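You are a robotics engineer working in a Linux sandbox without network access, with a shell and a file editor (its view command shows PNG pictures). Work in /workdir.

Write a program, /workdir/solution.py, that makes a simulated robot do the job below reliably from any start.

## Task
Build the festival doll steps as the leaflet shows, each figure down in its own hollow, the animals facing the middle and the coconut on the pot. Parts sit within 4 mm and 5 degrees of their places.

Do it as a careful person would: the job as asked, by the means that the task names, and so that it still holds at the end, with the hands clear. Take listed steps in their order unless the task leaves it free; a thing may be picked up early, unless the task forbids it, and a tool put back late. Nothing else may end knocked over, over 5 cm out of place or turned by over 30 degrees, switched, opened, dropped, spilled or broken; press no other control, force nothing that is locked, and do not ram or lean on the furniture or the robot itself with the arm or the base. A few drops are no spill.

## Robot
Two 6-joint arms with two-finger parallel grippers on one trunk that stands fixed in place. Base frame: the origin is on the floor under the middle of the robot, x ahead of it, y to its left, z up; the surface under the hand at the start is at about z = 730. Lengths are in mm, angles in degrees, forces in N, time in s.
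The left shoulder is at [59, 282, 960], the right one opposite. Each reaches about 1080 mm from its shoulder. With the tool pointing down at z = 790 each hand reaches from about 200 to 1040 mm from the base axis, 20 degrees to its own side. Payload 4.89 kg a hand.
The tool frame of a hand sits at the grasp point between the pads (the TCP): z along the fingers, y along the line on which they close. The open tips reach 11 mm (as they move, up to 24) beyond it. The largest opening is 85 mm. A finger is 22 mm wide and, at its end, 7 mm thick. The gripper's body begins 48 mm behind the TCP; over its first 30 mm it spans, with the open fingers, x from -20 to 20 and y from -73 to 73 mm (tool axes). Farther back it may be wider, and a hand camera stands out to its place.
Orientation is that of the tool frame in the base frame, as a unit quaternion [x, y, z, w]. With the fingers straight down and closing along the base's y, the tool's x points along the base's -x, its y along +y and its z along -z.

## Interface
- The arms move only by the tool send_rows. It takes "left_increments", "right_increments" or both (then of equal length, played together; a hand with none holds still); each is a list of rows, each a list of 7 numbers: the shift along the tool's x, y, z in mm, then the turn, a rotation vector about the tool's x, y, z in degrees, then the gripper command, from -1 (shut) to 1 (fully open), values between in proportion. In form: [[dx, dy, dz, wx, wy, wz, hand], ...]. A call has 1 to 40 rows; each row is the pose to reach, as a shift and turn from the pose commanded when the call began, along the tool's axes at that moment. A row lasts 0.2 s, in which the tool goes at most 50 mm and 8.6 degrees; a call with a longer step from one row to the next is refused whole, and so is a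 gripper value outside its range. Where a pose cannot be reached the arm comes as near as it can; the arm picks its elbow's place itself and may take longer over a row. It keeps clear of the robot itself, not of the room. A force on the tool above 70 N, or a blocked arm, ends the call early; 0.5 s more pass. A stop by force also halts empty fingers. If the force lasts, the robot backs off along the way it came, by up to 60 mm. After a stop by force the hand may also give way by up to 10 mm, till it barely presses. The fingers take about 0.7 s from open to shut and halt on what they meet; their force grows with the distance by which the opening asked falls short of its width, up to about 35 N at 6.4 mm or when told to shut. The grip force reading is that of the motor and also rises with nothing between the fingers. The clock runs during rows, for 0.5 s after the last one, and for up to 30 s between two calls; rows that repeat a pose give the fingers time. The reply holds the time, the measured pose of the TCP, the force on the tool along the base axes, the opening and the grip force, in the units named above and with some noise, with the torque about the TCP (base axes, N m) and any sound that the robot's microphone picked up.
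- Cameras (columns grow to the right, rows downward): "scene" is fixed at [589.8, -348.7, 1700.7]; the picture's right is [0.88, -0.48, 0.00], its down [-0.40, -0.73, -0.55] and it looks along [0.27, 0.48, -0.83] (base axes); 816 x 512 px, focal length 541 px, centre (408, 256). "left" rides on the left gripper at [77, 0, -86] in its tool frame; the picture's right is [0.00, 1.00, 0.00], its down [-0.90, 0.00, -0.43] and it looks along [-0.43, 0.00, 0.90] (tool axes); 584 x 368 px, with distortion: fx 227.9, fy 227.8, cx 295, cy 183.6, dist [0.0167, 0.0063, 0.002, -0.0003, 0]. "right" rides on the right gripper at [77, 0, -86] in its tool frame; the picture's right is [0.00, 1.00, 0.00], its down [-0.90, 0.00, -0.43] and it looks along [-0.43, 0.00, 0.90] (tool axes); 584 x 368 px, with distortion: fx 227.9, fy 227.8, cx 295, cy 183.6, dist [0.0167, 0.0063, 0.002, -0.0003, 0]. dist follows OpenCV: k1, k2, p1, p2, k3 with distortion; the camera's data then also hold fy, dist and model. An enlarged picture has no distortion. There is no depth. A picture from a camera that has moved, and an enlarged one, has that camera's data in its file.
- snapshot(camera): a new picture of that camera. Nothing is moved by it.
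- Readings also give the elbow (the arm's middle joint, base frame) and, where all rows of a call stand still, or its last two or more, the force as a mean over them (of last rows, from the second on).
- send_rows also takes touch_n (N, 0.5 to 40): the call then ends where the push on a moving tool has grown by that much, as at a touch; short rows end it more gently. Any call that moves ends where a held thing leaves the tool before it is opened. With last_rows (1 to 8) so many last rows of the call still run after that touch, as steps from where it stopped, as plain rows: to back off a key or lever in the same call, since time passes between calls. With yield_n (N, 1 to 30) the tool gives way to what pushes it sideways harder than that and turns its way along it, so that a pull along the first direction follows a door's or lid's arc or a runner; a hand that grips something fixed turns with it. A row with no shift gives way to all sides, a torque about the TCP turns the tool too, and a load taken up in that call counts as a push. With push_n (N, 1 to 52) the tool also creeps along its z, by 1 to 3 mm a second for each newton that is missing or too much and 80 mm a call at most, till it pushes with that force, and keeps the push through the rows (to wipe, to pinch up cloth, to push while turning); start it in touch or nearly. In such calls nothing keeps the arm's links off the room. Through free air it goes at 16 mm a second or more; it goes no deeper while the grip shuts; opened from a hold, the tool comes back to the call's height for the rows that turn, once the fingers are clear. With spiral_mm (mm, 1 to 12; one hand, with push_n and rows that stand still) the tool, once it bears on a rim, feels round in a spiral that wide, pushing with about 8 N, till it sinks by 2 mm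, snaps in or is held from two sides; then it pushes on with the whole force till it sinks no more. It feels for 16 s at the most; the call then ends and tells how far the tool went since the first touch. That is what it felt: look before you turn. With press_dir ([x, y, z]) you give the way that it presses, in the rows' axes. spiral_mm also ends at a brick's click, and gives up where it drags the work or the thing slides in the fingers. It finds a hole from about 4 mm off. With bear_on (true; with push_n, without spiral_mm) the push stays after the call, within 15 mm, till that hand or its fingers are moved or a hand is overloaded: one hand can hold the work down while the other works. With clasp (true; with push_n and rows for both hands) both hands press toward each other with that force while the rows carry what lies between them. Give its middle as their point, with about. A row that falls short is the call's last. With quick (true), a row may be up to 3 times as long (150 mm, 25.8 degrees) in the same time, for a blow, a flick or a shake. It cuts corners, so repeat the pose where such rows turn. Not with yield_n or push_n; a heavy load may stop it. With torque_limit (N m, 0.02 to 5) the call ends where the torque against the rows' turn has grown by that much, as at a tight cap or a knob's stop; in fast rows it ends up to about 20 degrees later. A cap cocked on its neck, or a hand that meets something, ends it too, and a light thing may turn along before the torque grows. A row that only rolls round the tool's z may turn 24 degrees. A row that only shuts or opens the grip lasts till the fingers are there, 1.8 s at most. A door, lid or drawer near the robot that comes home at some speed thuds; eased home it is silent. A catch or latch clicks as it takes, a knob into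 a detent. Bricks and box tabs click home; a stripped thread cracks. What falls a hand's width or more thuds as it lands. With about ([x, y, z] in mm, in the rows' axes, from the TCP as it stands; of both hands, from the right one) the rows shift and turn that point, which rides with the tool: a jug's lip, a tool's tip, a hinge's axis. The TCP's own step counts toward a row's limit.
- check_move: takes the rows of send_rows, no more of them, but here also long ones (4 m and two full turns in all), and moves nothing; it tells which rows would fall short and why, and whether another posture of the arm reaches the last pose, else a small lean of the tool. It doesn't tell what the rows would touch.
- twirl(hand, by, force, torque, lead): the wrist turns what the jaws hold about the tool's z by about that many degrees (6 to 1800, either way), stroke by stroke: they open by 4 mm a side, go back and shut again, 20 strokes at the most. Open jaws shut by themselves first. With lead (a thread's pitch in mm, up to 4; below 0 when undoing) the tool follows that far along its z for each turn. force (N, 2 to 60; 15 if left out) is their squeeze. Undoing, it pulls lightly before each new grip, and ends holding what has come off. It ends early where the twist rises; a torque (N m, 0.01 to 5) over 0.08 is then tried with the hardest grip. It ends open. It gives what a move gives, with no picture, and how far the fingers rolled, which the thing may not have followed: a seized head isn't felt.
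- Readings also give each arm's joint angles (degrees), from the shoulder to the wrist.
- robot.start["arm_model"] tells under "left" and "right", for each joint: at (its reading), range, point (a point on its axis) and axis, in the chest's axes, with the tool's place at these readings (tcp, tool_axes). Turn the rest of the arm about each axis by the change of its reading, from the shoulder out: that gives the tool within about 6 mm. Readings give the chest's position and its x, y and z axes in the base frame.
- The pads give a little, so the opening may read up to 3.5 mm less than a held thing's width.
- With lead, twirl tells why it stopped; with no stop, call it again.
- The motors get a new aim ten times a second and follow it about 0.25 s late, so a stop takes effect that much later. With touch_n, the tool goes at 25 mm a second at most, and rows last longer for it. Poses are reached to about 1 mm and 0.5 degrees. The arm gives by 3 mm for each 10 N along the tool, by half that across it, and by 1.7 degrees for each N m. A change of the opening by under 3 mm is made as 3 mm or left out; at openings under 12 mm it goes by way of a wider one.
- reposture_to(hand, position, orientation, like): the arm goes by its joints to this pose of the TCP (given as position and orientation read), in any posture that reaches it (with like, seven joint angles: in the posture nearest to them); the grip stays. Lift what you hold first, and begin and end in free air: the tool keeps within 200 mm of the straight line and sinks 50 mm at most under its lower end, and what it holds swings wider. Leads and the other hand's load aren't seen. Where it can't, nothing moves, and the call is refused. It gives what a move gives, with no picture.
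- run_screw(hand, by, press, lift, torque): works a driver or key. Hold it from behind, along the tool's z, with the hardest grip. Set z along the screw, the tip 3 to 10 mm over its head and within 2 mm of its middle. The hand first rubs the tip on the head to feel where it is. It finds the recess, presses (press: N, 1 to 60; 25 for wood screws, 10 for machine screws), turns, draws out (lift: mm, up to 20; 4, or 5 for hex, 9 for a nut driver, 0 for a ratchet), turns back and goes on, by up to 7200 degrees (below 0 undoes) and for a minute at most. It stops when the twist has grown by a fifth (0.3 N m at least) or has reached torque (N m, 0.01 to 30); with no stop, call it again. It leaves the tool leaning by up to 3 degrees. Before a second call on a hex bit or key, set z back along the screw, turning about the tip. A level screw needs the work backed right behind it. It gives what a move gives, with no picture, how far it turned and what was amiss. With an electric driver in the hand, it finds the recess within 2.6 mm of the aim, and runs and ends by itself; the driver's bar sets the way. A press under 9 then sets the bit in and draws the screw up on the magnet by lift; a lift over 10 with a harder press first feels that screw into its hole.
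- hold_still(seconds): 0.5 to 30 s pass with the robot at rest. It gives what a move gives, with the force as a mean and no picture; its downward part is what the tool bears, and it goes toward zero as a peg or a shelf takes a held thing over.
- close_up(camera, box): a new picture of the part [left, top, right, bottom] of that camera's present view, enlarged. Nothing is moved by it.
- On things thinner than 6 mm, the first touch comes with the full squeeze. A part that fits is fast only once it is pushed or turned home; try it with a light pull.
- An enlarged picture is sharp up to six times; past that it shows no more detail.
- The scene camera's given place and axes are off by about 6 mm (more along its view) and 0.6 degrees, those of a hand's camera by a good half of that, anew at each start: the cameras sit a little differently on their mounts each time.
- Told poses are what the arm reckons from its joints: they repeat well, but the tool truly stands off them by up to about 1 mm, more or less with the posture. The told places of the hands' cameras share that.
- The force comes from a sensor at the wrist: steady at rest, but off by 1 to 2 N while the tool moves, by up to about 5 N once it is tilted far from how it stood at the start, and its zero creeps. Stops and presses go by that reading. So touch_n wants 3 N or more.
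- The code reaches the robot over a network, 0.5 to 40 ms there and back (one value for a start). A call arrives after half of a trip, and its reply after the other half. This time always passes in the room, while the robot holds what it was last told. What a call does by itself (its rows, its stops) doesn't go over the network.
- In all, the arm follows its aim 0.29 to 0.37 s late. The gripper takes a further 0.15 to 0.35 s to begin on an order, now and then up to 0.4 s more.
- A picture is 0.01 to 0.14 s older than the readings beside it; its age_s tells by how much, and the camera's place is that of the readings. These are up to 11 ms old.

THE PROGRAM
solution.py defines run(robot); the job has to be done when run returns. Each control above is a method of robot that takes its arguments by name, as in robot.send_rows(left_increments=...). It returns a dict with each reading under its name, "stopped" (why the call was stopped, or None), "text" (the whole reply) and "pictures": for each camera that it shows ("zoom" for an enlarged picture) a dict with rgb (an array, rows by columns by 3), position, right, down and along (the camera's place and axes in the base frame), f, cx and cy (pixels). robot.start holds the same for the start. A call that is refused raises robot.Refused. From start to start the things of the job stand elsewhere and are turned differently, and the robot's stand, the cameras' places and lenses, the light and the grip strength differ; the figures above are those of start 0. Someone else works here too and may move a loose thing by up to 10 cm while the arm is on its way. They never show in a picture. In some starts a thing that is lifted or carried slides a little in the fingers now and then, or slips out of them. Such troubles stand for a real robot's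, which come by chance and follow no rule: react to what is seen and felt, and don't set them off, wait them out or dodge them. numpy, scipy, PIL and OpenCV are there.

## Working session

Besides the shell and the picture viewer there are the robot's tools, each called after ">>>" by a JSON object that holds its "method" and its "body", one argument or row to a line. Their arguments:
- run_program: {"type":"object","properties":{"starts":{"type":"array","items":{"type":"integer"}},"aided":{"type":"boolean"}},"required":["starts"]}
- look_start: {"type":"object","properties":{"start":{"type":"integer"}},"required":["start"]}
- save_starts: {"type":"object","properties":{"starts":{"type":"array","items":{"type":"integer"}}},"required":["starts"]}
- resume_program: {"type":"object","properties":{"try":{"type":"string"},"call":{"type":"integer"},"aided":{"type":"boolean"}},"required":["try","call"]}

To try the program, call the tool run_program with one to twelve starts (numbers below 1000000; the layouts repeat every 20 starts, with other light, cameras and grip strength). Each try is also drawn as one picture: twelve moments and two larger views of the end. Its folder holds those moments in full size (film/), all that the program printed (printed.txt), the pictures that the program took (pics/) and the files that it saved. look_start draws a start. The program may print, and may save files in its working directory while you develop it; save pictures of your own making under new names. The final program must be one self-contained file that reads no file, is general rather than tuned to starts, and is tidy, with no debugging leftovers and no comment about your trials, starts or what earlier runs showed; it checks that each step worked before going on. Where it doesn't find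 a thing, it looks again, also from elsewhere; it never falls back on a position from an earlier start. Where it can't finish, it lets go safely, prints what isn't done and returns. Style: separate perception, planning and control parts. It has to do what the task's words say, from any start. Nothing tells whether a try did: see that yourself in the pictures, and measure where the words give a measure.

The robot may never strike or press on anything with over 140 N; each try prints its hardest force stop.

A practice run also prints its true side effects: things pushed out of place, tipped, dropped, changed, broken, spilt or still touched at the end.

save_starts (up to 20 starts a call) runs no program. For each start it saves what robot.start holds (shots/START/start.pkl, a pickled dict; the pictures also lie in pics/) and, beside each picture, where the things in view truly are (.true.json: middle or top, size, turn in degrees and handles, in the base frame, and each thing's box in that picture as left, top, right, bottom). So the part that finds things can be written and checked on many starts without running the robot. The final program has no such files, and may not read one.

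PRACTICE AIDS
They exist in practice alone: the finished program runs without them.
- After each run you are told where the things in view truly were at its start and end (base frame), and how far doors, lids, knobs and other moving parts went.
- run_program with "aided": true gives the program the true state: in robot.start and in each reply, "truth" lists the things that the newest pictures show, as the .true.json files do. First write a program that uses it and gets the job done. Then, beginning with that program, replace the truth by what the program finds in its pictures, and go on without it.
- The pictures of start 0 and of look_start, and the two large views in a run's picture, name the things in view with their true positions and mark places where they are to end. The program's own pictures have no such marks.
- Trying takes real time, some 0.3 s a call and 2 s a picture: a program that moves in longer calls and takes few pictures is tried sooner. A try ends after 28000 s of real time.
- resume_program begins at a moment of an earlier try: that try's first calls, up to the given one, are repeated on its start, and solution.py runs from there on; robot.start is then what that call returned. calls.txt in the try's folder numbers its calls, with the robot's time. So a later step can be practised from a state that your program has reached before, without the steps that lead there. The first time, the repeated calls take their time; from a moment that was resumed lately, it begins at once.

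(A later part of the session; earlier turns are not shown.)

```bash
cd /workdir && cat src/a_geometry.py src/b_models.py src/c_body.py
```

```text
"""Builds the festival doll steps with a two-armed robot.

The file has five parts: geometry, the models of the things, perception,
planning and control, followed by the job itself. Lengths are in mm, angles in
degrees, poses are 4 x 4 matrices in the robot's base frame.
"""
import collections
import contextlib
import functools
import itertools
from dataclasses import dataclass, field, replace

import cv2
import numpy as np
from scipy.spatial import ConvexHull
from scipy.spatial.transform import Rotation

# =============================================================================
# Geometry
# =============================================================================

X, Y, Z = np.eye(3)


def unit(v):
    v = np.asarray(v, float)
    return v / np.maximum(np.linalg.norm(v, axis=-1, keepdims=True), 1e-12)


def dot(a, b):
    return np.einsum("...k,...k->...", a, b)


def off_line(point, a, b):
    """The distance of a point from the stretch between a and b."""
    share = np.clip(dot(point - a, b - a) / (dot(b - a, b - a) + 1e-9), 0, 1)
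    off = a + share[..., None] * (b - a) - point
    return np.sqrt(dot(off, off))


def frame(rotation=None, origin=(0, 0, 0)):
    pose = np.eye(4)
    if rotation is not None:
        pose[:3, :3] = rotation
    pose[:3, 3] = origin
    return pose


def shift(x=0.0, y=0.0, z=0.0):
    return frame(None, (x, y, z))


def turn(axis, degrees):
    return frame(cv2.Rodrigues(np.radians(degrees) * np.asarray(axis, float))[0])


def twist(step):
    """The pose for a shift and a rotation vector, given as six numbers."""
    return frame(cv2.Rodrigues(np.radians(np.asarray(step[3:6], float)))[0], step[:3])


def untwist(pose):
    return np.r_[pose[:3, 3], Rotation.from_matrix(pose[:3, :3]).as_rotvec(degrees=True)]


def inverse(pose):
    return frame(pose[:3, :3].T, -pose[:3, :3].T @ pose[:3, 3])


def carry(pose, points):
    return np.asarray(points, float) @ pose[:3, :3].T + pose[:3, 3]


def apart(a, b):
    """The distance and the angle between two poses."""
    cosine = (np.sum(a[:3, :3] * b[:3, :3]) - 1) / 2
    return np.linalg.norm(a[:3, 3] - b[:3, 3]), np.degrees(np.arccos(np.clip(cosine, -1, 1)))


def between(a, b, share):
    return a @ twist(share * untwist(inverse(a) @ b))


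def heading(pose):
    return np.degrees(np.arctan2(pose[1, 0], pose[0, 0]))


def lean(pose):
    return np.degrees(np.arccos(np.clip(pose[2, 2], -1, 1)))


def wrap(degrees):
    return (degrees + 180.0) % 360.0 - 180.0


def box(x0, x1, y0, y1, z0, z1):
    return np.array(list(itertools.product((x0, x1), (y0, y1), (z0, z1))), float)


def prism(outline, width, middle=0.0):
    """An outline in x and z, drawn out along y."""
    return np.array([(x, middle + s * width / 2, z) for x, z in outline for s in (-1, 1)], float)


def circle(x, y, radius, corners=24):
    a = np.arange(corners) * 2 * np.pi / corners
    return np.c_[x + radius * np.cos(a), y + radius * np.sin(a)]


def lathe(profile, corners=24):
    """A profile of (radius, height) turned about z."""
    return np.vstack([np.c_[circle(0, 0, r, corners), np.full(corners, z)] for r, z in profile])


def level(outline, z):
    return np.c_[np.asarray(outline, float), np.full(len(outline), z)]


def rectangle(x, y, dx, dy):
    return [(x - dx / 2, y - dy / 2), (x + dx / 2, y - dy / 2), (x + dx / 2, y + dy / 2), (x - dx / 2, y + dy / 2)]


def along(a, b, spacing):
    count = max(1, int(round(np.linalg.norm(b - a) / spacing)))
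    return a + (b - a) * ((np.arange(count) + 0.5) / count)[:, None]


def grid(middle, first, second, step):
    """Points about the middle, out to the two given vectors either way."""
    a, b = (np.linspace(-1, 1, 2 * int(round(np.linalg.norm(v) / step)) + 1) for v in (first, second))
    return (middle + a[:, None, None] * first + b[:, None] * second).reshape(-1, 3)


def spiral(count):
    """Directions spread evenly over the sphere."""
    z, angle = (2 * np.arange(count) + 1) / count - 1, np.arange(count) * np.pi * (3 - np.sqrt(5))
    return np.c_[np.sqrt(1 - z * z) * np.cos(angle), np.sqrt(1 - z * z) * np.sin(angle), z]


class Solids:
    """A union of convex solids, each given by its corner points."""

    def __init__(self, pieces):
        self.hulls = [ConvexHull(points) for points in pieces]
        planes = [h.equations[np.unique(h.equations.round(3) + 0.0, axis=0, return_index=True)[1]] for h in self.hulls]
        self.first = np.cumsum([0] + [len(p) for p in planes[:-1]])
        self.planes = np.vstack(planes).astype(np.float32)
        self.corners = np.vstack([h.points[h.vertices] for h in self.hulls])
        self.low, self.high = self.corners.min(0), self.corners.max(0)
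        self.middle = (self.low + self.high) / 2
        self.extent = (self.high - self.low) / 2
        self.radius = np.linalg.norm(self.corners - self.middle, axis=1).max()

    def heights(self, points):
        return np.asarray(points, np.float32) @ self.planes[:, :3].T + self.planes[:, 3]

    def gaps(self, points):
        """How far each point lies outside each solid (never overstated; below 0 inside)."""
        return np.maximum.reduceat(self.heights(points), self.first, axis=1)

    def gap(self, points):
        return self.gaps(points).min(1)

    def hides(self, points, eye, skin=0.2):
        """Whether the line from each point to the eye passes through a solid."""
        hidden = np.zeros(len(points), bool)
        near = off_line(self.middle, eye, points) < self.radius - min(skin, 0)
        if near.any():
            start = self.heights(points[near]) + np.float32(skin)
            slope = self.heights(eye[None]) + np.float32(skin) - start
            cut = -start / np.where(np.abs(slope) < 1e-6, np.float32(1e-6), slope)
            enter = np.maximum.reduceat(np.where(slope <= -1e-6, cut, 0), self.first, axis=1)
            leave = np.minimum.reduceat(np.where(slope > -1e-6, cut, 1), self.first, axis=1)
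            hidden[near] = (np.maximum(enter, 0) < np.minimum(leave, 1)).any(1)
        return hidden

    def edges(self):
        """Each edge as (index of its solid, one end, other end, normals of its two faces)."""
        for index, hull in enumerate(self.hulls):
            normals = hull.equations[:, :3]
            for face, others in enumerate(hull.neighbors):
                for k, other in enumerate(others):
                    if other > face and normals[face] @ normals[other] < 0.9999:
                        a, b = hull.points[np.delete(hull.simplices[face], k)]
                        yield index, a, b, normals[face], normals[other]

    def surface(self, spacing):
        """Evenly spread points on the outside, with their normals and the index of their solid."""
        rng = np.random.default_rng(0)
        found = []
        for index, hull in enumerate(self.hulls):
            triangles = hull.points[hull.simplices]
            area = np.linalg.norm(np.cross(triangles[:, 1] - triangles[:, 0], triangles[:, 2] - triangles[:, 0]), axis=1) / 2
            count = int(np.ceil(area.sum() / spacing ** 2))
            pick = np.searchsorted(np.cumsum(area), (np.arange(count) + 0.5) * area.sum() / count)
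            points = np.einsum("nk,nkd->nd", rng.dirichlet((1, 1, 1), count), triangles[pick])
            found.append(np.c_[points, hull.equations[pick, :3], np.full(count, index)])
        found = np.vstack(found)
        found = found[self.gap(found[:, :3] + 0.1 * found[:, 3:6]) > 0]
        return found[:, :3], found[:, 3:6], found[:, 6].astype(int)


class Shape(Solids):
    """Coloured solids, with points on the edges and faces by which a camera knows them."""

    def __init__(self, pieces, lines=(), paint=None, spacing=1.5, tolerance=0.25):
        super().__init__([points for _, points in pieces])
        self.spacing, self.tolerance = spacing, tolerance
        self.is_thin = self.extent.min() < 5
        colours = np.array([colour for colour, _ in pieces])
        self._sample_edges(colours, lines, spacing)
        self.face_points, self.face_normals, owner = self.surface(1.5 * spacing)
        self.face_colours = colours[owner].astype("U12")
        if paint:
            self.face_colours = paint(self.face_points, self.face_normals, self.face_colours)

    def _sample_edges(self, colours, lines, spacing):
        rows = [np.c_[p, np.tile(np.r_[unit(b - a), n1, n2, index], (len(p), 1))]
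                for index, a, b, n1, n2 in self.edges() for p in [along(a, b, spacing)]]
        rows = np.vstack(rows)
        points, n1, n2, owner = rows[:, :3], rows[:, 6:9], rows[:, 9:12], rows[:, 12].astype(int)
        alike = colours[owner][:, None] == colours[None, :]
        alike[np.arange(len(rows)), owner] = False
        sharp = dot(n1, n2) < np.cos(np.radians(38))
        keep = self.gap(points) > -0.05
        for a, b in ((n1, n2), (n2, n1)):
            onward = unit(b - a * dot(a, b)[:, None])
            below, above = (((self.gaps(points + 0.3 * onward + s * a) < 0) & alike).any(1) for s in (-0.03, 0.03))
            keep &= ~(below & ~above)
        rows = np.c_[rows[:, :12], sharp][keep]
        for line in lines:
            for a, b in zip(line[:-1], line[1:]):
                p = along(a, b, spacing)
                rows = np.vstack([rows, np.c_[p, np.tile(np.r_[unit(b - a), np.zeros(6), 1], (len(p), 1))]])
        self.edge_points, self.edge_tangents = rows[:, :3], rows[:, 3:6]
        self.edge_normals, self.edge_sharp = rows[:, 6:12].reshape(-1, 2, 3), rows[:, 12] > 0

    def seen_edges(self, eye):
        """Indices of the edge points that show from the eye (in the shape's frame), and which are outline."""
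        facing = np.einsum("nkd,nd->nk", self.edge_normals, eye - self.edge_points) > 0
        outline = facing[:, 0] != facing[:, 1]
        index = np.flatnonzero(outline | (self.edge_sharp & (facing.any(1) | ~self.edge_normals.any((1, 2)))))
        index = index[~self.hides(self.edge_points[index], eye)]
        return index, outline[index]


def loop(points):
    return np.vstack([points, points[:1]])

# =============================================================================
# Models of the things, each in a frame of its own with z up from its underside
# =============================================================================

TABLE_Z = 730.0
TRAY_Z = 738.0
BASE_HEIGHT = 18.0
TREAD_HEIGHT = 11.0
GROOVE_X, GROOVE_Y, GROOVE_DEPTH = 24.5, 98.0, 13.0
HOLLOW_RADIUS, HOLLOW_PITCH, HOLLOW_DEPTH = 17.7, 60.0, 6.0
BASE_HOLLOW_X = -92.5
SIDE_STEPS = ((-63.0, 44.0), (-11.0, 84.0), (41.0, 124.0))
APRON_SEAT = (-77.0, 13.5)
ARCH_SEAT = (74.0, 98.0)
COCONUT_SEAT = 28.5
ALL_ROUND = tuple(range(0, 360, 20))


def hollow_rims(x, z):
    return [loop(level(circle(x, k * HOLLOW_PITCH, HOLLOW_RADIUS, 32), z)) for k in (-1, 0, 1)]


def oval(x, z, rx, rz, corners=16):
    return circle(0, 0, 1, corners) * (rx, rz) + (x, z)


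def ball(x, y, z, radius):
    a = np.radians(np.arange(-75, 76, 30))
    return lathe(np.c_[radius * np.cos(a), radius * np.sin(a)], 12) + (x, y, z)


def foot(colour):
    return colour, lathe([(15.8, 0), (16.45, 0.8), (16.45, 7.2), (15.8, 8)])


def crosswise(outline):
    """A 7 mm board that faces along x."""
    return carry(turn(Z, 90), prism(outline, 7))


def notched_foot(depth, height):
    """The lower part of a board with two notches that straddle the sides."""
    end = [(116, 0), (104.2, 0), (102.7, 1.5), (102.7, height), (116, height)]
    bridge = [(102.7, depth), (93.3, depth), (93.3, height), (102.7, height)]
    middle = [(-91.8, 0), (91.8, 0), (93.3, 1.5), (93.3, height), (-93.3, height), (-93.3, 1.5)]
    return [end, bridge, middle] + [[(-y, z) for y, z in part] for part in (end, bridge)]


def base_shape():
    grooves = [loop(level(rectangle(GROOVE_X, s * GROOVE_Y, 175.3, 8.9), BASE_HEIGHT)) for s in (-1, 1)]
    return Shape([("pale", box(-122.5, 122.5, -120, 120, 0, BASE_HEIGHT))],
                 grooves + hollow_rims(BASE_HOLLOW_X, BASE_HEIGHT), spacing=3, tolerance=0.1)


def tread_shape():
    holes = [loop(level(rectangle(0, s * GROOVE_Y, 15.55, 9.5), TREAD_HEIGHT)) for s in (-1, 1)]
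    return Shape([("teal", box(-25, 25, -116, 116, 0, TREAD_HEIGHT))], holes + hollow_rims(0, TREAD_HEIGHT), spacing=2.5, tolerance=0.1)


def side_shape():
    outlines = [[(-87, 0), (-80.85, 0), (-80.85, 42.5), (-82.4, 44), (-87, 44)],
                [(-80.85, 0), (-73.15, 0), (-73.15, 29), (-80.85, 29)],
                [(-73.15, 0), (-36, 0), (-36, 44), (-71.6, 44), (-73.15, 42.5)],
                [(-36, 0), (16, 0), (16, 84), (-36, 84)],
                [(16, 0), (70.15, 0), (70.15, 122.5), (68.6, 124), (16, 124)],
                [(70.15, 0), (77.85, 0), (77.85, 111), (70.15, 111)],
                [(77.85, 0), (87, 0), (87, 124), (79.4, 124), (77.85, 122.5)]]
    tabs = [np.vstack([box(x - 7, x + 7, -4, 4, z, z + 6.5), box(x - 5, x + 5, -2, 2, z + 6.5, z + 9.5)]) for x, z in SIDE_STEPS]
    return Shape([("wood", p) for p in [prism(o, 8) for o in outlines] + tabs], spacing=2.5, tolerance=0.1)


def apron_shape():
    return Shape([("red", crosswise(o)) for o in notched_foot(15.5, 29)], spacing=2.5, tolerance=0.1)


ARCH_BANDS = (("blue", 72.0, 59.5), ("yellow", 83.5, 68.0), ("red", 102.3, 81.5))
ARCH_BANDS_Z = 22.0


def arch_shape():
    a = np.radians(np.arange(0, 181, 12))
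    bow = np.c_[116 * np.cos(a), 30 + 85.5 * np.sin(a)]
    a = np.radians(np.arange(0, 181, 4))
    lines = [np.c_[np.full(len(a), -3.5), ry * np.cos(a), ARCH_BANDS_Z + rz * np.sin(a)] for _, ry, rz in ARCH_BANDS]

    def paint(points, normals, colours):
        for colour, ry, rz in ARCH_BANDS[::-1]:
            inside = np.hypot(points[:, 1] / ry, (points[:, 2] - ARCH_BANDS_Z) / rz) < 1
            colours[inside & (normals[:, 0] < -0.9)] = colour
        return colours

    return Shape([("yellow", crosswise(o)) for o in notched_foot(13, 30) + [bow]], lines, paint, spacing=3)


def parrot_shape():
    return Shape([
        foot("red"),
        ("gold", box(-3, 3, -3, 3, 8, 16)),
        ("green", prism([(-7, 16.5), (3.3, 16.5), (10.3, 25.5), (9.8, 39.3), (-2.2, 39.3), (-8, 25)], 13.8)),
        ("green", prism([(-8.5, 20), (2.5, 23.3), (4, 33.7), (-2.5, 34.2)], 14.8)),
        ("green", prism([(-23, 12), (-23, 15.5), (-8.3, 25.8), (-6, 19.5)], 7.5)),
        ("green", prism(oval(5.9, 44.1, 8, 8), 11.8)),
        ("red", prism([(12, 47.5), (16.5, 45.5), (18.7, 40), (17, 39.5), (12, 40)], 5.7))])


def elephant_shape():
    return Shape([
        foot("yellow"),
        ("grey", box(-13, -6.5, -6.4, 6.4, 8, 22)), ("grey", box(2, 8.4, -6.4, 6.4, 8, 22)),
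        ("grey", prism(oval(-3, 31, 16.8, 12.2), 15.4)),
        ("red", box(-11.5, 3, -8.2, 8.2, 26.5, 43.5)),
        ("grey", prism(oval(13.9, 37.2, 9.1, 9.1), 13.7)),
        ("pink", prism(oval(9.8, 36.4, 4.3, 6.4), 17.6)),
        ("grey", prism([(17.5, 30), (22.5, 34), (23.2, 15), (20.2, 15)], 6.5))])


def cow_shape():
    return Shape([
        foot("green"),
        ("white", box(-13.3, -8.3, -6, 6, 8, 22)), ("white", box(4.3, 9.3, -6, 6, 8, 22)),
< truncated lines 370-387 >
        ("white", lathe([(12.6, 43.7), (12.6, 45.7)])),
        ("dark", lathe([(5.2, 45.7), (5.2, 46.1)], 16))])


def lamp_shape():
    return Shape([
        foot("gold"),
        ("gold", lathe([(12, 8), (4, 14)])),
        ("gold", lathe([(4, 14), (4, 26)], 16)),
        ("gold", lathe([(4, 25.5), (13, 29), (13, 39)])),
        ("gold", lathe([(3, 39), (3.5, 45), (1, 51)], 12))])


def pot_shape():
    return Shape([
        foot("gold"),
        ("gold", lathe([(13.5, 8), (20, 14), (20, 24), (18, 27), (13, 31)])),
        ("gold", lathe([(13, 31), (16, 37)]))], [loop(level(circle(0, 0, 11.5), 37))])


def coconut_shape():
    return Shape([
        ("brown", lathe([(9.5, 0), (9.5, 7)])),
        ("green", lathe([(14, 7), (14.5, 13)])),
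        ("brown", lathe([(13.5, 12), (13.5, 19), (12.4, 21), (2.3, 32.3)])),
        ("brown", lathe([(5.9, 26), (2, 35.3)], 16))])


def basket_shape():
    fruit = [("orange", ball(x, y, 30.3, 5.7)) for x, y in circle(0, 0, 8, 6)]
    return Shape([
        foot("purple"),
        ("purple", lathe([(10.5, 8), (16, 15), (16, 27)])),
        ("yellow", ball(0, 0, 38.3, 6))] + fruit)


def tray_shape(width):
    return Shape([("beige", box(-165, 165, -width / 2, width / 2, 0, TRAY_Z - TABLE_Z))], spacing=5, tolerance=0.6)


def leaflet_shape():
    return Shape([("white", carry(turn(Y, 29), box(0, 2, -213, 213, 0, 306)))], spacing=7, tolerance=2.0)


def blocks_shape(thickness):
    """The small blocks between which a board stands on its tray."""
    return Solids([box(-thickness / 2 - 10, thickness / 2 + 10, y - 9, y + 9, 0, 13) for y in (-62, 62)])


@dataclass
class Pinch:
    """Where the pads may close on a thing: about a point, with the tips so deep past it. In axes that are
    turned by `lie`, the line of closing is turned from y about z, and the tool is tilted from z about that line.
    A tilt of `tilting` adds one to the cost; `play` is how much wider than the thing the fingers may open."""
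    point: tuple
    width: float
    depths: tuple
    turns: tuple = (0, 180)
    tilts: tuple = tuple(range(0, 131, 10))
    cost: float = 0.0
    lie: np.ndarray = field(default_factory=lambda: np.eye(4))
    tilting: float = 35.0
    play: float = 16.0
    in_recess: bool = False


def fallen(points, width, depth, normal, closing, **more):
    """The pinches for a board that has fallen over, and lies with the normal up or down."""
    return [Pinch(point, width, (depth, depth - 3), tilts=(0, 15), cost=10, lie=frame(np.c_[np.cross(closing, up), closing, up]), **more)
            for point in points for up in (normal, -normal)]


def toppled(height, x=0.0):
    """The pinches that only serve to move a figure that lies on its side: across its foot, and from end to end."""
    return [Pinch((0, 0, 4), 32.9, (4,), ALL_ROUND, (70, 90, 110, 130, 160), cost=9),
            Pinch((x, 0, height / 2), height, (3, 1, -2), tilts=tuple(range(0, 181, 15)), cost=18, lie=turn(X, 90), tilting=np.inf)]


@dataclass(eq=False)
class Kind:
    """A sort of thing. `fold` counts the turns about z that leave it alike (0: round); `entry` is how
    far it sinks at its place; `blocks` is how its blocks on the tray are turned."""
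    name: str
    shape: Shape
    fold: int
    count: int = 1
    entry: float = HOLLOW_DEPTH
    pinches: tuple = ()
    blocks: float = None

    @property
    def is_figure(self):
        return self.shape.radius < 60

    @property
    def spins(self):
        return [turn(Z, yaw) for yaw in np.arange(0, 360, 360 / (self.fold or len(ALL_ROUND)))]

    def rests(self):
        """The likely poses of such a thing after a fall onto a level top, upright first."""
        hulls, corners = self.shape.hulls, self.shape.corners
        centre = np.average([hull.points[hull.vertices].mean(0) for hull in hulls], axis=0, weights=[hull.volume for hull in hulls])
        faces = ConvexHull(corners).equations
        heights = -faces @ np.r_[centre, 1]
        tipped = unit(level(circle(0, 0, 0.12, 12), 1))
        poses = [np.eye(4)]
        for face, height in sorted(zip(faces, heights), key=lambda entry: entry[1]):
            pose = frame(Rotation.align_vectors([-Z], [face[:3]])[0].as_matrix(), -face[3] * Z)
            steady = ((centre - corners) @ pose[:3, :3].T @ tipped.T).max(0).min() > height + 0.01
            if steady and all((other @ spin)[2, :3] @ pose[2, :3] < 0.95 for other in poses for spin in self.spins):
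                poses.append(pose)
        return poses[:5]


IN_HOLLOWS = dict(width=31.6, depths=(5.5,), tilts=(0,), in_recess=True)
UP_TO_LEVEL = tuple(range(0, 91, 10))

BASE = Kind("base", base_shape(), 1, pinches=[Pinch((BASE_HOLLOW_X, y, BASE_HEIGHT), **IN_HOLLOWS) for y in (30, -30)])
SIDE = Kind("side", side_shape(), 1, 2, GROOVE_DEPTH, blocks=90, pinches=[
    *(Pinch((x, 0, z), 8, (14, 4), tilts=UP_TO_LEVEL, cost=cost) for x, z, cost in ((-8, 70, 0), (35, 108, 0.5), (65, 105, 1), (-55, 30, 2))),
    *fallen([(51.5, 0, 100)], 71, 2.3, Y, X), *fallen([(-63, 0, 26.7)], 53.5, 2.3, Y, Z)])
APRON = Kind("apron", apron_shape(), 2, 1, 30.5, blocks=0, pinches=[
    *(Pinch((0, y, 20), 7, (12, 4), (90, 270), UP_TO_LEVEL, abs(y) / 30) for y in (0, -35, 35)),
    *fallen([(0, y, 14.5) for y in (-65, 0, 65)], 29, 1.8, X, Z)])
ARCH = Kind("arch", arch_shape(), 1, 1, 26, blocks=0, pinches=[
    *(Pinch((0, 100 * np.cos(a), 30 + 70 * np.sin(a)), 7, (14, 5), (90, 270), UP_TO_LEVEL, abs(np.cos(a)))
      for a in np.radians(np.arange(15, 166, 15))),
    *fallen([(0, y, 0) for y in (-109.35, 109.35)], 13.3, 1.8, X, Y, play=2.4, in_recess=True)])
TREAD = Kind("tread", tread_shape(), 2, 3, 9.5, [
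    Pinch((0, 0, 5.5), 50, (4.4,), (90, 270), (0,)), *(Pinch((0, y, TREAD_HEIGHT), cost=9, **IN_HOLLOWS) for y in (30, -30)),
    *fallen([(0, y, 5.5) for y in (-70, 0, 70)], 50, 3.8, Z, X), *fallen([(0, y, 5.5) for y in (-30, 30)], 11, -6, X, Z)])
PARROT = Kind("parrot", parrot_shape(), 1, 2, pinches=[
    Pinch((0, 0, 30), 14.8, (6,)), Pinch((1, 0, 37), 13.8, (5.5, 3), cost=1),
    Pinch((7.4, 0, 39.3), 21.4, (11, 4, 1, -2), (90, 270), cost=2, lie=turn(Y, 16)), *toppled(52, 3)])
ELEPHANT = Kind("elephant", elephant_shape(), 1, 2, pinches=[
    Pinch((-6, 0, 33), 16.4, (8, 4)), Pinch((1.6, 0, 31), 43.2, (8, 4, 1, -2), (90, 270), cost=2), *toppled(43.5, -5)])
COW = Kind("cow", cow_shape(), 1, 2, pinches=[
    Pinch((-6, 0, 29), 15, (6,)), Pinch((-8, 0, 33), 15, (5, 3), tilts=(20, 30, 40, 44, 60), cost=1),
    Pinch((1.8, 0, 31.2), 44.4, (8, 4, 1, -2), (90, 270), cost=4, lie=turn(Y, -10)), *toppled(41, -4)])
TOWER = Kind("tower", tower_shape(), 4, pinches=[Pinch((0, 0, 28), 21, (6, 2), (0, 90, 180, 270)), *toppled(59)])
DRUM = Kind("drum", drum_shape(), 0, pinches=[Pinch((0, 0, 26), 32, (9, 4), ALL_ROUND), *toppled(46)])
POT = Kind("pot", pot_shape(), 0, pinches=[Pinch((0, 0, 20), 39.5, (7, 4), ALL_ROUND), *toppled(37)[1:]])
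LAMP = Kind("lamp", lamp_shape(), 0, 2, pinches=[Pinch((0, 0, 34), 26, (11, 5), ALL_ROUND), *toppled(51)])
BASKET = Kind("basket", basket_shape(), 6, pinches=[Pinch((0, 0, 21), 32, (8, 4), tuple(range(0, 360, 15))), *toppled(44)])
COCONUT = Kind("coconut", coconut_shape(), 0, 1, 8, [Pinch((0, 0, 15), 27, (5, 3), ALL_ROUND), *toppled(35)[1:]])
BOARD_TRAY = Kind("tray of boards", tray_shape(270), 2)
FIGURE_TRAY = Kind("tray of figures", tray_shape(300), 2)
LEAFLET = Kind("leaflet", leaflet_shape(), 1)

KEPT_ON = {BOARD_TRAY: (TREAD, APRON, SIDE),
           FIGURE_TRAY: (ARCH, POT, LAMP, DRUM, BASKET, TOWER, ELEPHANT, PARROT, COW, COCONUT)}
PARTS = sum(KEPT_ON.values(), ())


@dataclass(eq=False)
class Place:
    """Where a thing belongs: its pose on the place that bears it, or on the base."""
    name: str
    kind: Kind
    offset: np.ndarray
    bearer: "Place" = None
    thing: "Thing" = None


def leaflet_places():
    """The places in the order of the leaflet's steps."""
    floor = BASE_HEIGHT - GROOVE_DEPTH
    places = [Place(f"{name} side", SIDE, shift(GROOVE_X, y, floor)) for name, y in (("left", GROOVE_Y), ("right", -GROOVE_Y))]
    places += [Place(kind.name, kind, shift(GROOVE_X + x, 0, floor + z)) for kind, (x, z) in ((ARCH, ARCH_SEAT), (APRON, APRON_SEAT))]
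    low, middle, top = (Place(f"{name} tread", TREAD, shift(GROOVE_X + x, 0, floor + z))
                        for name, (x, z) in zip(("low", "middle", "top"), SIDE_STEPS))
    places += [low, middle, top]
    for tread, centre, flank in ((top, POT, PARROT), (middle, TOWER, ELEPHANT), (low, DRUM, COW), (None, BASKET, LAMP)):
        row = shift(0, 0, TREAD_HEIGHT - HOLLOW_DEPTH) if tread else shift(BASE_HOLLOW_X, 0, BASE_HEIGHT - HOLLOW_DEPTH)
        inner = Place(centre.name, centre, row, tread)
        places += [inner] + [Place(f"{name} {flank.name}", flank, row @ shift(0, s * HOLLOW_PITCH) @ turn(Z, -90 * s), tread)
                             for name, s in (("left", 1), ("right", -1))]
        if centre is POT:
            places.append(Place("coconut", COCONUT, shift(0, 0, COCONUT_SEAT), inner))
    return places


# =============================================================================
# Model of the robot
# =============================================================================

FULL_OPENING = 85.2
CAMERA_ON_TOOL = frame(np.array([[0, 1, 0], [-0.9024, 0, -0.431], [-0.431, 0, 0.9024]]).T, (77, 0, -87))
TOOL_DOWN = turn(Y, 180)


def fingertip(width):
    """How far the finger tips reach beyond the TCP at this opening."""
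    return np.sqrt(57.5 ** 2 - (37 - (85.4 - width) / 2) ** 2) - 33.3


@functools.cache
def gripper(width, with_camera=True):
    """The hand at this opening, in the tool frame."""
    y, tip = width / 2, fingertip(width)
    knuckle = np.interp(width, (0, 34, 85), (61, 66, 74))
    pad = box(-11, 11, y, y + 7, tip - 37.5, tip)
    backing = np.vstack([box(-11, 11, y + 6, y + 8, tip - 40, tip - 4), box(-11, 11, y + 6, y + 13, tip - 40, tip - 12)])
    follower = np.vstack([box(-14, 14, y + 2, y + 14, tip - 52, tip - 38), box(-14, 14, y + 20, y + 32, tip - 56, tip - 44)])
    links = np.vstack([box(-20, 20, y + 2, y + 32, tip - 56, tip - 50), box(-20, 20, 8, knuckle, -85, -60)])
    finger = [pad, backing, follower, links]
    palm = np.vstack([box(-20, 20, -22, 22, -47, -45), lathe([(40, -88), (42, -175)], 12)])
    camera = [box(60, 99, -14, 14, -118, -76), box(0, 62, -14, 14, -125, -100), box(-56, -30, -22, 22, -125, -75)]
    return Solids(finger + [part * (1, -1, 1) for part in finger] + [palm] + (camera if with_camera else []))


@functools.cache
def gripper_points(width):
    solids = gripper(width)
    fine, coarse = solids.surface(8)[0], solids.surface(16)[0]
    rims = np.vstack([along(a, b, 6 if index < 8 else 18) for index, a, b, _, _ in solids.edges()])
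    rims = rims[solids.gap(rims) > -0.1]
    return np.vstack([fine[fine[:, 2] > -30], coarse[coarse[:, 2] <= -30], rims, np.unique(solids.corners, axis=0)])


class Arm:
    """Kinematics of one arm, in the elbow-up posture. Its six joint angles come in rows."""

    UPPER, FORE, SIDEWAYS, WRIST, HAND = 425.0, 392.2, 134.0, 100.0, 242.0
    LOWEST = np.array([-100, -60, 9, -55, 18, -171])
    HIGHEST = np.array([100, 100, 145, 255, 162, 171])

    def __init__(self, name):
        self.name = name
        self.side = 1 if name == "left" else -1
        self.shoulder = np.array([60.0, 420.0 * self.side, 960.0])

    def _chain(self, joints):
        swing, lift, elbow, pitch, bend, roll = np.radians(np.atleast_2d(joints)).T[..., None]
        out = X * np.cos(swing) - self.side * Y * np.sin(swing)
        inward = -self.side * np.cross(Z, out)

        def ray(angle):
            return out * np.sin(angle) + Z * np.cos(angle)

        at_elbow = self.shoulder + 7 * inward + self.UPPER * ray(lift)
        at_wrist = at_elbow + self.FORE * ray(lift + elbow)
        at_bend = at_wrist + (self.SIDEWAYS - 7) * inward
        link = ray(lift + elbow - pitch + np.pi / 2)
        centre = at_bend + self.WRIST * link
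        z = -ray(lift + elbow - pitch) * np.sin(bend) + inward * np.cos(bend)
        x = -link * np.cos(roll) + self.side * np.cross(z, link) * np.sin(roll)
        tool = np.tile(np.eye(4), (len(z), 1, 1))
        tool[:, :3] = np.stack([x, np.cross(z, x), z, centre + self.HAND * z], axis=2)
        rods = [(self.shoulder + 138 * inward, at_elbow + 131 * inward, 60), (at_elbow, at_wrist, 45),
                (at_wrist - 15 * inward, at_bend, 45), (at_bend - 15 * link, centre, 45), (centre - 20 * z, centre + 60 * z, 45)]
        return tool, rods

    def tool(self, joints):
        return self._chain(joints)[0]

    def balls(self, joints):
        """Centres (for each row of angles) and radii of balls that fill the links."""
        centres, radii = [], []
        for a, b, radius in self._chain(joints)[1]:
            for share in np.linspace(0, 1, int(np.linalg.norm(b[0] - a[0]) / 40) + 2):
                centres.append(a + share * (b - a))
                radii.append(radius + 3)
        return np.stack(centres, axis=1), np.array(radii, float)

    def solids(self, joints):
        knob = ball(0, 0, 0, 1.05)[::2]
        return Solids([np.vstack([a + radius * knob, b + radius * knob]) for a, b, radius in self._chain(joints)[1]])

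    def solve(self, poses):
        """Joint angles for tool poses, and which of the poses can be reached."""
        poses = np.reshape(poses, (-1, 4, 4))
        x, z = poses[:, :3, 0], poses[:, :3, 2]
        centre = poses[:, :3, 3] - self.HAND * z - self.shoulder
        radius = np.maximum(np.hypot(centre[:, 0], centre[:, 1]), self.SIDEWAYS)
        yaw = np.arctan2(centre[:, 1], centre[:, 0]) + self.side * np.arcsin(self.SIDEWAYS / radius)
        out = np.c_[np.cos(yaw), np.sin(yaw), 0 * yaw]
        across = np.cross(Z, out)
        link = unit(np.cross(z, across))
        ahead, up = dot(centre - self.WRIST * link, out), (centre - self.WRIST * link)[:, 2]
        elbow = np.arccos(np.clip((ahead ** 2 + up ** 2 - self.UPPER ** 2 - self.FORE ** 2) / (2 * self.UPPER * self.FORE), -1, 1))
        lift = np.arctan2(ahead, up) - np.arctan2(self.FORE * np.sin(elbow), self.UPPER + self.FORE * np.cos(elbow))
        pitch = lift + elbow + np.pi / 2 - np.arctan2(dot(link, out), link[:, 2])
        bend = np.arccos(np.clip(-self.side * dot(z, across), -1, 1))
        roll = self.side * np.arctan2(dot(np.cross(link, x), z), -dot(link, x))
        joints = np.degrees(np.c_[-self.side * yaw, lift, elbow, pitch, bend, roll])
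        joints[:, 3] = wrap(joints[:, 3] - 100) + 100
        return joints, ((joints > self.LOWEST) & (joints < self.HIGHEST)).all(1)

    def strain(self, joints):
        """A cost that grows toward the end of the arm's reach and the limits of its wrist."""
        return (np.maximum(30 - joints[:, 2], 0) / 8) ** 2 + (np.maximum(np.abs(joints[:, 4] - 90) - 50, 0) / 12) ** 2 \
            + (np.maximum(np.abs(joints[:, 5]) - 150, 0) / 12) ** 2
```

```bash
cd /workdir && cat src/d_vision.py
```

```text
# =============================================================================
# Perception: laying the models onto pictures
# =============================================================================

# Each colour is a stretch in the plane of log(red / green) and log(blue / green), with its
# width, and a range of log brightness.
COLOURS = {
    "beige": ((0.05, -0.15), (0.10, -0.21), 0.07, (-0.8, 1)),
    "pale": ((0.20, -0.31), (0.34, -0.46), 0.07, (-1.2, 1)),
    "wood": ((0.22, -0.32), (0.42, -0.62), 0.08, (-2, 1)),
    "brown": ((0.26, -0.24), (0.45, -0.38), 0.07, (-2, -0.5)),
    "gold": ((0.15, -0.68), (0.42, -0.95), 0.15, (-2, 1)),
    "yellow": ((0.12, -0.58), (0.25, -1.20), 0.12, (-1.4, 1)),
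    "orange": ((0.40, -0.48), (0.65, -0.80), 0.15, (-1.2, 1)),
    "red": ((0.55, -0.10), (1.60, -0.23), 0.14, (-2, 1)),
    "green": ((-0.30, -0.40), (-0.95, -0.90), 0.17, (-2, 1)),
    "teal": ((-0.35, 0.02), (-1.10, 0.08), 0.10, (-2, 1)),
    "blue": ((-0.15, 0.30), (-0.60, 0.65), 0.14, (-2, 1)),
    "purple": ((0.22, 0.28), (0.50, 0.85), 0.14, (-2, 1)),
    "grey": ((0.00, 0.06), (0.10, -0.06), 0.07, (-1.7, -0.25)),
    "white": ((0.00, 0.00), (0.04, -0.08), 0.06, (-0.7, 1)),
    "pink": ((0.22, -0.03), (0.45, -0.03), 0.08, (-1.2, 1)),
    "dark": ((0.00, 0.00), (0.00, -0.02), 0.10, (-3, -0.3)),
}
BASE_TINT = np.array([1.37, 1.0, 0.60])
DIRECTIONS = 8
FACES, HALO, EDGES = 44, 20, 72
SIGHTS = spiral(160)


class View:
    """A picture, the place of its camera and the parts of the robot that may stand in its way."""

    def __init__(self, camera, picture, correction, gains, robot_parts):
        u, _, v = np.linalg.svd(np.array([picture["right"], picture["down"], picture["along"]]).T)
        self.camera = camera
        self.told = frame(u @ v, picture["position"])
        self.pose = self.told @ correction
        self.focal, self.centre = picture["f"], np.array([picture["cx"], picture["cy"]]) - 0.5
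        self.rgb = np.asarray(picture["rgb"], np.uint8)
        self.size = np.array(self.rgb.shape[1::-1])
        self.robot_parts = robot_parts
        self.smooth = cv2.GaussianBlur(self.rgb * np.asarray(gains, np.float32), (0, 0), 0.8)
        self.smooth /= np.percentile(self.smooth[::4, ::4].max(2), 90) + 1
        self.tones = np.log(self.smooth + np.float32(0.3))
        self.fresh, self.atlases = 1, {}

    @property
    def eye(self):
        return self.pose[:3, 3]

    def project(self, points, pose=None):
        local = carry(inverse(self.pose if pose is None else pose), points)
        return self.centre + self.focal * local[..., :2] / np.maximum(local[..., 2:], 1.0)

    def scale(self, points):
        """Pixels to the mm at these points."""
        return self.focal / np.maximum((points - self.eye) @ self.pose[:3, 2], 1.0)

    def gradients(self, points, normals):
        """How fast the points' pixels move along the normals as the points shift."""
        inward = -dot(normals, self.project(points) - self.centre) / self.focal
        return self.scale(points)[:, None] * np.c_[normals, inward] @ self.pose[:3, :3].T

    def shows(self, points, others=()):
        pixels = self.project(points)
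        shown = ((pixels > 3) & (pixels < self.size - 4)).all(1)
        parts = [*self.robot_parts, *others]
        if shown.any() and parts:
            middles = np.array([pose[:3, :3] @ solids.middle + pose[:3, 3] for solids, pose in parts])
            low, high = points[shown].min(0), points[shown].max(0)
            misses = off_line(middles, self.eye, (low + high) / 2) - np.linalg.norm(high - low) / 2
            for k, (solids, pose) in enumerate(parts):
                if misses[k] < solids.radius:
                    local, skin = inverse(pose), -1.0 if k < len(self.robot_parts) else 0.3
                    shown[shown] = ~solids.hides(carry(local, points[shown]), carry(local, self.eye), skin)
        return shown

    def read(self, image, pixels):
        return cv2.remap(image, pixels.astype(np.float32), None, cv2.INTER_LINEAR)

    def colours(self):
        """For each colour, how well each pixel agrees with it, in per cent."""
        red, green, blue = np.log(self.smooth + np.float32(0.08)).transpose(2, 0, 1)
        u, v, light = red - green, blue - green, (red + green + blue) / 3
        maps = []
        for (u0, v0), (u1, v1), width, (darkest, brightest) in COLOURS.values():
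            du, dv = u1 - u0, v1 - v0
            share = np.clip(((u - u0) * du + (v - v0) * dv) / (du * du + dv * dv), 0, 1)
            off = ((u - u0 - share * du) ** 2 + (v - v0 - share * dv) ** 2) / width ** 2
            maps.append(100.5 * np.exp(-0.5 * (off + ((light - np.clip(light, darkest, brightest)) / 0.2) ** 2)))
        return np.array(maps, np.uint8)

    def discount(self, parts):
        """Marks the edges that known things explain, so that searches pass over them."""
        self.fresh, self.atlases = np.ones(self.rgb.shape[:2], np.uint8), {}
        for k, (shape, pose) in enumerate(parts):
            points = carry(pose, shape.edge_points[shape.seen_edges(carry(inverse(pose), self.eye))[0]])
            points = points[self.shows(points, parts[:k] + parts[k + 1:])]
            for (u, v), scale in zip(self.project(points), self.scale(points)):
                cv2.circle(self.fresh, (round(u), round(v)), round(1 + 0.6 * shape.spacing * scale), 0, -1)

    def atlas(self, slack):
        """The colour maps, then maps of the edges of each direction, all forgiving this many pixels."""
        if slack not in self.atlases:
            gx, gy = (cv2.Sobel(self.tones, cv2.CV_32F, *order, scale=0.25) for order in ((1, 0), (0, 1)))
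            xx, yy, xy = (gx * gx).sum(2), (gy * gy).sum(2), (gx * gy).sum(2)
            strength = (xx + yy) / (xx + yy + 0.12 ** 2) * self.fresh
            disc = cv2.getStructuringElement(cv2.MORPH_ELLIPSE, (2 * slack - 1, 2 * slack - 1))
            maps = [cv2.blur(colour, (slack | 1, slack | 1)) for colour in self.colours]
            for angle in np.arange(DIRECTIONS) * 2 * np.pi / DIRECTIONS:
                agree = ((xx - yy) * float(np.cos(angle)) + 2 * xy * float(np.sin(angle))) / (xx + yy + 1e-9)
                edges = cv2.GaussianBlur(cv2.dilate(strength * np.maximum(agree, 0) ** 2, disc), (0, 0), 0.4 * slack)
                maps.append(100 * edges - 50 * cv2.blur(edges, (8 * slack + 1, 8 * slack + 1)))
            stride = (slack + 1) // 2
            atlas = np.array([layer[::stride, ::stride].astype(np.int8) for layer in maps])
            atlas[:, [0, -1]] = atlas[:, :, [0, -1]] = 0
            self.atlases[slack] = atlas, stride
        return self.atlases[slack]

    def edge_offsets(self, pixels, normals, reach):
        """How far along each normal the likeliest edge lies, and how clear it is (0 to 1)."""
        steps = np.arange(-np.ceil(reach.max()) - 1.5, np.ceil(reach.max()) + 1.6, 0.5)
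        line = pixels[:, None] + steps[:, None] * normals[:, None]
        sideways = 1.5 * normals[:, None, ::-1] * (1, -1)
        profile = sum(self.read(self.tones, line + k * sideways) for k in (-1, 0, 1)) / 3
        slope = np.linalg.norm(profile[:, 4:] - profile[:, :-4], axis=2)
        before, peak, after = slope[:, :-2], slope[:, 1:-1], slope[:, 2:]
        where = steps[3:-3] + 0.25 * (before - after) / np.minimum(before - 2 * peak + after, -1e-6)
        crest = (peak >= before) & (peak > after) & (np.abs(where) < reach[:, None])
        clarity = np.where(crest, peak ** 2 / (peak ** 2 + 0.07 ** 2), 0)
        best = (clarity * np.sqrt(peak) * np.exp(-np.minimum((where / reach[:, None]) ** 2, 1))).argmax(1)[:, None]
        return np.take_along_axis(where, best, 1)[:, 0], np.take_along_axis(clarity, best, 1)[:, 0]


@dataclass
class Guess:
    """Shapes that move as one, and how far they may be off along and about the axes of a pivot."""
    parts: list
    pivot: np.ndarray
    spread: tuple
    step: np.ndarray = field(default_factory=lambda: np.zeros(6))

    @property
    def motion(self):
        return self.pivot @ twist(self.step) @ inverse(self.pivot)

    @property
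    def pose(self):
        return self.motion @ self.parts[0][1]

    def placed(self):
        return [(shape, self.motion @ pose) for shape, pose in self.parts]


Edges = collections.namedtuple("Edges", "points normals outward found offsets clarity")


def edges_in_view(view, shape, pose, others, reach):
    """The shape's edge points that show, with what the picture has near them, or None."""
    index, _ = shape.seen_edges(carry(inverse(pose), view.eye))
    index = index[view.shows(carry(pose, shape.edge_points[index]), others)]
    points = carry(pose, shape.edge_points[index])
    pixels = view.project(points)
    run = view.project(points + shape.edge_tangents[index] @ pose[:3, :3].T) - pixels
    broadside = np.linalg.norm(run, axis=1) > 0.25 * view.scale(points)
    index, points, pixels, normals = index[broadside], points[broadside], pixels[broadside], unit(run[broadside, ::-1] * (1, -1))
    if not len(points):
        return None
    offsets, clarity = view.edge_offsets(pixels, normals, np.clip(reach * view.scale(points), 1.5, 30))
    outward = np.sign(dot(view.gradients(points, normals), shape.edge_normals[index].sum(1) @ pose[:3, :3].T))
    return Edges(points, normals, outward, pixels + offsets[:, None] * normals, offsets, clarity)


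def leverage(pivot, points, gradients):
    """How the misfits change as the points shift along and turn about the pivot's axes."""
    return np.c_[gradients @ pivot[:3, :3], np.radians(np.cross(points - pivot[:3, 3], gradients) @ pivot[:3, :3])]


def fit(guesses, views, others=(), reaches=(3.0, 1.5, 0.8), loose_cameras=None):
    """Moves the guesses (and loose cameras, given with their spreads) till the edges agree with the pictures.
    A thin board may look a little swollen or shrunk, so its thickness tells little of its distance."""
    loose_cameras = loose_cameras or {}
    cameras = {name: np.zeros(6) for name in loose_cameras}
    steps = [guess.step for guess in guesses] + list(cameras.values())
    stiffness = np.concatenate([guess.spread for guess in guesses] + list(loose_cameras.values())) ** -2.0
    first_poses = [view.pose for view in views]
    for reach in reaches:
        placed = [(k, part) for k, guess in enumerate(guesses) for part in guess.placed()]
        matches = []
        for view, (k, part) in itertools.product(views, placed):
            if edges := edges_in_view(view, *part, [p for _, p in placed if p is not part] + list(others), reach):
                matches.append((view, k, carry(inverse(guesses[k].motion), edges.points), edges, part[0]))
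        for _ in range(4):
            normal, pull = np.diag(stiffness), stiffness * np.concatenate(steps)
            for view, k, points, edges, shape in matches:
                points = carry(guesses[k].motion, points)
                misfit = dot(view.project(points) - edges.found, edges.normals)
                scale, gradients = view.scale(points), view.gradients(points, edges.normals)
                jacobian = np.zeros((len(points), len(stiffness)))
                jacobian[:, 6 * k:6 * k + 6] = leverage(guesses[k].pivot @ shift(*guesses[k].step[:3]), points, gradients)
                if view.camera in cameras:
                    j = 6 * (len(guesses) + list(cameras).index(view.camera))
                    jacobian[:, j:j + 6] = -leverage(view.pose, points, gradients)
                noise = np.hypot(0.2, shape.tolerance * scale)
                outlier = np.maximum(1.5 * noise, 0.3 * (reach - 0.8) * scale)
                weight = edges.clarity / (1 + (misfit / outlier) ** 2) / noise ** 2 * min(0.25, 40 / len(points))
                swelling = edges.outward[:, None] * np.c_[0.15 * scale, np.full(len(points), 0.4)] * shape.is_thin
                weighted, swollen = weight[:, None] * jacobian, weight[:, None] * swelling
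                weighted -= swollen @ np.linalg.solve(np.eye(2) + swelling.T @ swollen, swelling.T @ weighted)
                normal += weighted.T @ jacobian
                pull += weighted.T @ misfit
            for step, change in zip(steps, np.linalg.solve(normal, pull).reshape(-1, 6)):
                step -= change
            for view, pose in zip(views, first_poses):
                if view.camera in cameras:
                    view.pose = pose @ twist(cameras[view.camera])
    return cameras


def edge_support(shape, pose, views, others=()):
    """The share of the shape's edges that the pictures bear out, along its worst axis, and the length in view."""
    found, total = np.zeros(3), np.full(3, 1e-6)
    for view in views:
        if edges := edges_in_view(view, shape, pose, others, 3 * shape.tolerance):
            slack = np.hypot(0.8, 2 * shape.tolerance * view.scale(edges.points))
            weights = (unit(view.gradients(edges.points, edges.normals)) @ pose[:3, :3]) ** 2
            found += (edges.clarity * np.exp(-0.5 * (edges.offsets / slack) ** 2)) @ weights
            total += weights.sum(0)
    blend = max(0.02, 6 / total.sum())
    return ((found + blend * found.sum()) / (total + blend * total.sum())).min(), total.sum() * shape.spacing


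@functools.cache
def channels_of(shape):
    return np.array([list(COLOURS).index(name) for name in shape.face_colours])


def colour_support(shape, pose, views, others=()):
    """The share of the shape's surface in view that has its colour."""
    found, count = 0.0, 0
    for view in views:
        eye = carry(inverse(pose), view.eye)
        facing = np.cumsum(np.maximum(dot(shape.face_normals, unit(eye - shape.face_points)), 0))
        some = np.searchsorted(facing, (np.arange(2 * FACES) + 0.5) / (2 * FACES) * facing[-1])
        points, channels = carry(pose, shape.face_points[some]), channels_of(shape)[some]
        shown = view.shows(points, others) & ~shape.hides(shape.face_points[some], eye)
        column, row = view.project(points[shown]).round().astype(int).T
        found += np.sqrt(view.colours[channels[shown], row, column] / 100).sum()
        count += shown.sum()
    return found / max(count, 1)


@functools.cache
def stencil(shape, index):
    """What to expect from one side: points on faces, just outside and on edges; the colours of the
    first two sorts, and the directions of the edges."""
    rng = np.random.default_rng(0)
    eye = shape.middle + SIGHTS[index] * (300 + shape.radius)
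    channel = channels_of(shape)
    facing = np.maximum(dot(shape.face_normals, unit(eye - shape.face_points)), 0) + 1e-6
    faces = rng.choice(len(facing), 2 * FACES, p=facing / facing.sum())
    faces = faces[np.argsort(shape.hides(shape.face_points[faces], eye), kind="stable")[:FACES]]
    edges, outline = shape.seen_edges(eye)
    sight = unit(eye - shape.edge_points[edges])
    sideways = np.cross(shape.edge_tangents[edges], sight)
    length = np.linalg.norm(sideways, axis=1)
    rim = rng.choice(len(edges), 2 * HALO, p=length * outline / np.sum(length * outline))
    outward = unit(sideways[rim]) * np.sign(dot(sideways[rim], shape.edge_normals[edges[rim]].sum(1)))[:, None]
    halo = shape.edge_points[edges[rim]] + (2.5 + 0.05 * shape.radius) * outward
    halo = halo[np.argsort(shape.hides(halo - 100 * sight[rim], eye), kind="stable")[:HALO]]
    nearest = np.linalg.norm(np.cross(halo[:, None] - shape.face_points[faces], SIGHTS[index]), axis=2).argmin(1)
    telling = length[:, None] * (unit(sideways) ** 2 + 0.02)
    edges = edges[np.searchsorted(np.cumsum((telling / telling.sum(0)).mean(1)), (np.arange(EDGES) + 0.5) / EDGES)]
    return (np.vstack([shape.face_points[faces], halo, shape.edge_points[edges]]).astype(np.float32),
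            np.r_[channel[faces], channel[faces][nearest]].astype(np.int32), shape.edge_tangents[edges].astype(np.float32))


def rate(shape, views, poses, slack):
    """Scores many poses of a shape at once, forgiving `slack` mm."""
    weights = np.repeat((0.5 / FACES, -0.3 / HALO, 1 / EDGES), (FACES, HALO, EDGES)).astype(np.float32) / 100
    middles = poses[:, :3, :3] @ shape.middle + poses[:, :3, 3]
    total, count = np.zeros((2, len(poses)))
    for view in views:
        pixels, scale = view.project(middles), view.scale(middles)
        share = np.clip(np.minimum(pixels, view.size - pixels).min(1) / np.minimum(shape.radius * scale, 80), 0, 1)
        inside = np.flatnonzero(share > 0.2)
        if not len(inside):
            continue
        wanted = slack * np.median(scale[inside])
        atlas, stride = view.atlas(min((2, 3, 5, 8, 13), key=lambda size: abs(np.log(size / wanted))))
        height, width = atlas.shape[1:]
        focal, (u0, v0) = np.float32(view.focal / stride), np.float32(view.centre / stride + 0.5)
        for some in np.array_split(inside, len(inside) // 2000 + 1):
            local = (inverse(view.pose) @ poses[some]).astype(np.float32)
            rotation, origin = local[:, :3, :3], local[:, :3, 3:]
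            sides, which = np.unique(((-(origin * rotation).sum(1) - shape.middle) @ SIGHTS.T).argmax(1), return_inverse=True)
            points, colours, tangents = (np.array(column)[which] for column in zip(*(stencil(shape, int(k)) for k in sides)))
            x, y, z = (rotation @ points.transpose(0, 2, 1) + origin).transpose(1, 0, 2)
            dx, dy, dz = (rotation @ tangents.transpose(0, 2, 1)).transpose(1, 0, 2)
            x, y = x / np.maximum(z, 1), y / np.maximum(z, 1)
            angle = np.arctan2(dx - x[:, -EDGES:] * dz, y[:, -EDGES:] * dz - dy)
            channel = np.c_[colours, len(COLOURS) + np.rint(angle * np.float32(DIRECTIONS / np.pi)).astype(np.int32) % DIRECTIONS]
            column = np.clip(x * focal + u0, 0, width - 1).astype(np.int32)
            row = np.clip(y * focal + v0, 0, height - 1).astype(np.int32)
            total[some] += share[some] * (atlas.take((channel * height + row) * width + column) @ weights)
            count[some] += share[some]
    return total / np.maximum(count, 1)


def colour_evidence(shape, views, points):
    """How much the pictures show the shape's colours about each of the points."""
    names, shares = np.unique(shape.face_colours, return_counts=True)
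    total, count = np.zeros((2, len(points)))
    for view in views:
        size = 2 * round(min(0.4 * shape.radius, 20) * np.median(view.scale(points))) + 1
        evidence = sum(np.sqrt(share * cv2.blur(view.colours[list(COLOURS).index(name)], (size, size)).astype(np.float32))
                       for name, share in zip(names, (shares / shares.sum()).tolist()))
        inside = view.shows(points)
        column, row = view.project(points[inside]).round().astype(int).T
        total[inside] += evidence[row, column]
        count[inside] += 1
    return total / np.maximum(count, 1)


def best_poses(kind, views, poses, slack, freedom, count, axes=np.eye(3)):
    """Breeds the best few distinct poses from those given. `freedom` weighs shifts along and turns about the axes."""
    shape, rng = kind.shape, np.random.default_rng(0)
    for fineness, kept in ((1, 30), (0.7, 14), (0.5, 7), (0.35, 4), (0.25, 2), (0.2, 1)):
        poses = poses[np.argsort(-rate(shape, views, poses, slack * fineness))[:600 * count]]
        sideways = poses[:, :3, 1] * {1: 1, 2: np.sign(poses[:, :3, 1] @ (0.6, 0.8, 0))[:, None]}.get(kind.fold, 0)
        marks = np.c_[poses[:, :3, :3] @ shape.middle + poses[:, :3, 3], 0.7 * shape.radius * sideways, 25 * poses[:, :3, 2]]
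        alive, chosen = np.ones(len(poses), bool), []
        while alive.any() and len(chosen) < kept * count:
            chosen.append(alive.argmax())
            alive &= np.linalg.norm(marks - marks[chosen[-1]], axis=1) > 2.2 * slack
        poses = np.repeat(poses[chosen], 12 * np.count_nonzero(freedom), axis=0)
        steps = rng.normal(size=(len(poses), 6)) * freedom * rng.uniform(0.2, 0.9, (len(poses), 1)) * slack * fineness
        steps[::len(poses) // len(chosen)] = 0
        middles = poses[:, :3, :3] @ shape.middle + poses[:, :3, 3] + steps[:, :3] @ axes.T
        spins = np.einsum("nij,ni->nj", poses[:, :3, :3], steps[:, 3:] @ axes.T)
        spins /= np.linalg.norm(np.cross(unit(spins)[:, None], np.diag(shape.extent)), axis=(1, 2))[:, None] + 1e-9
        poses[:, :3, :3] = poses[:, :3, :3] @ Rotation.from_rotvec(spins).as_matrix()
        poses[:, :3, 3] = middles - poses[:, :3, :3] @ shape.middle
    return poses[::len(poses) // len(chosen)]
```

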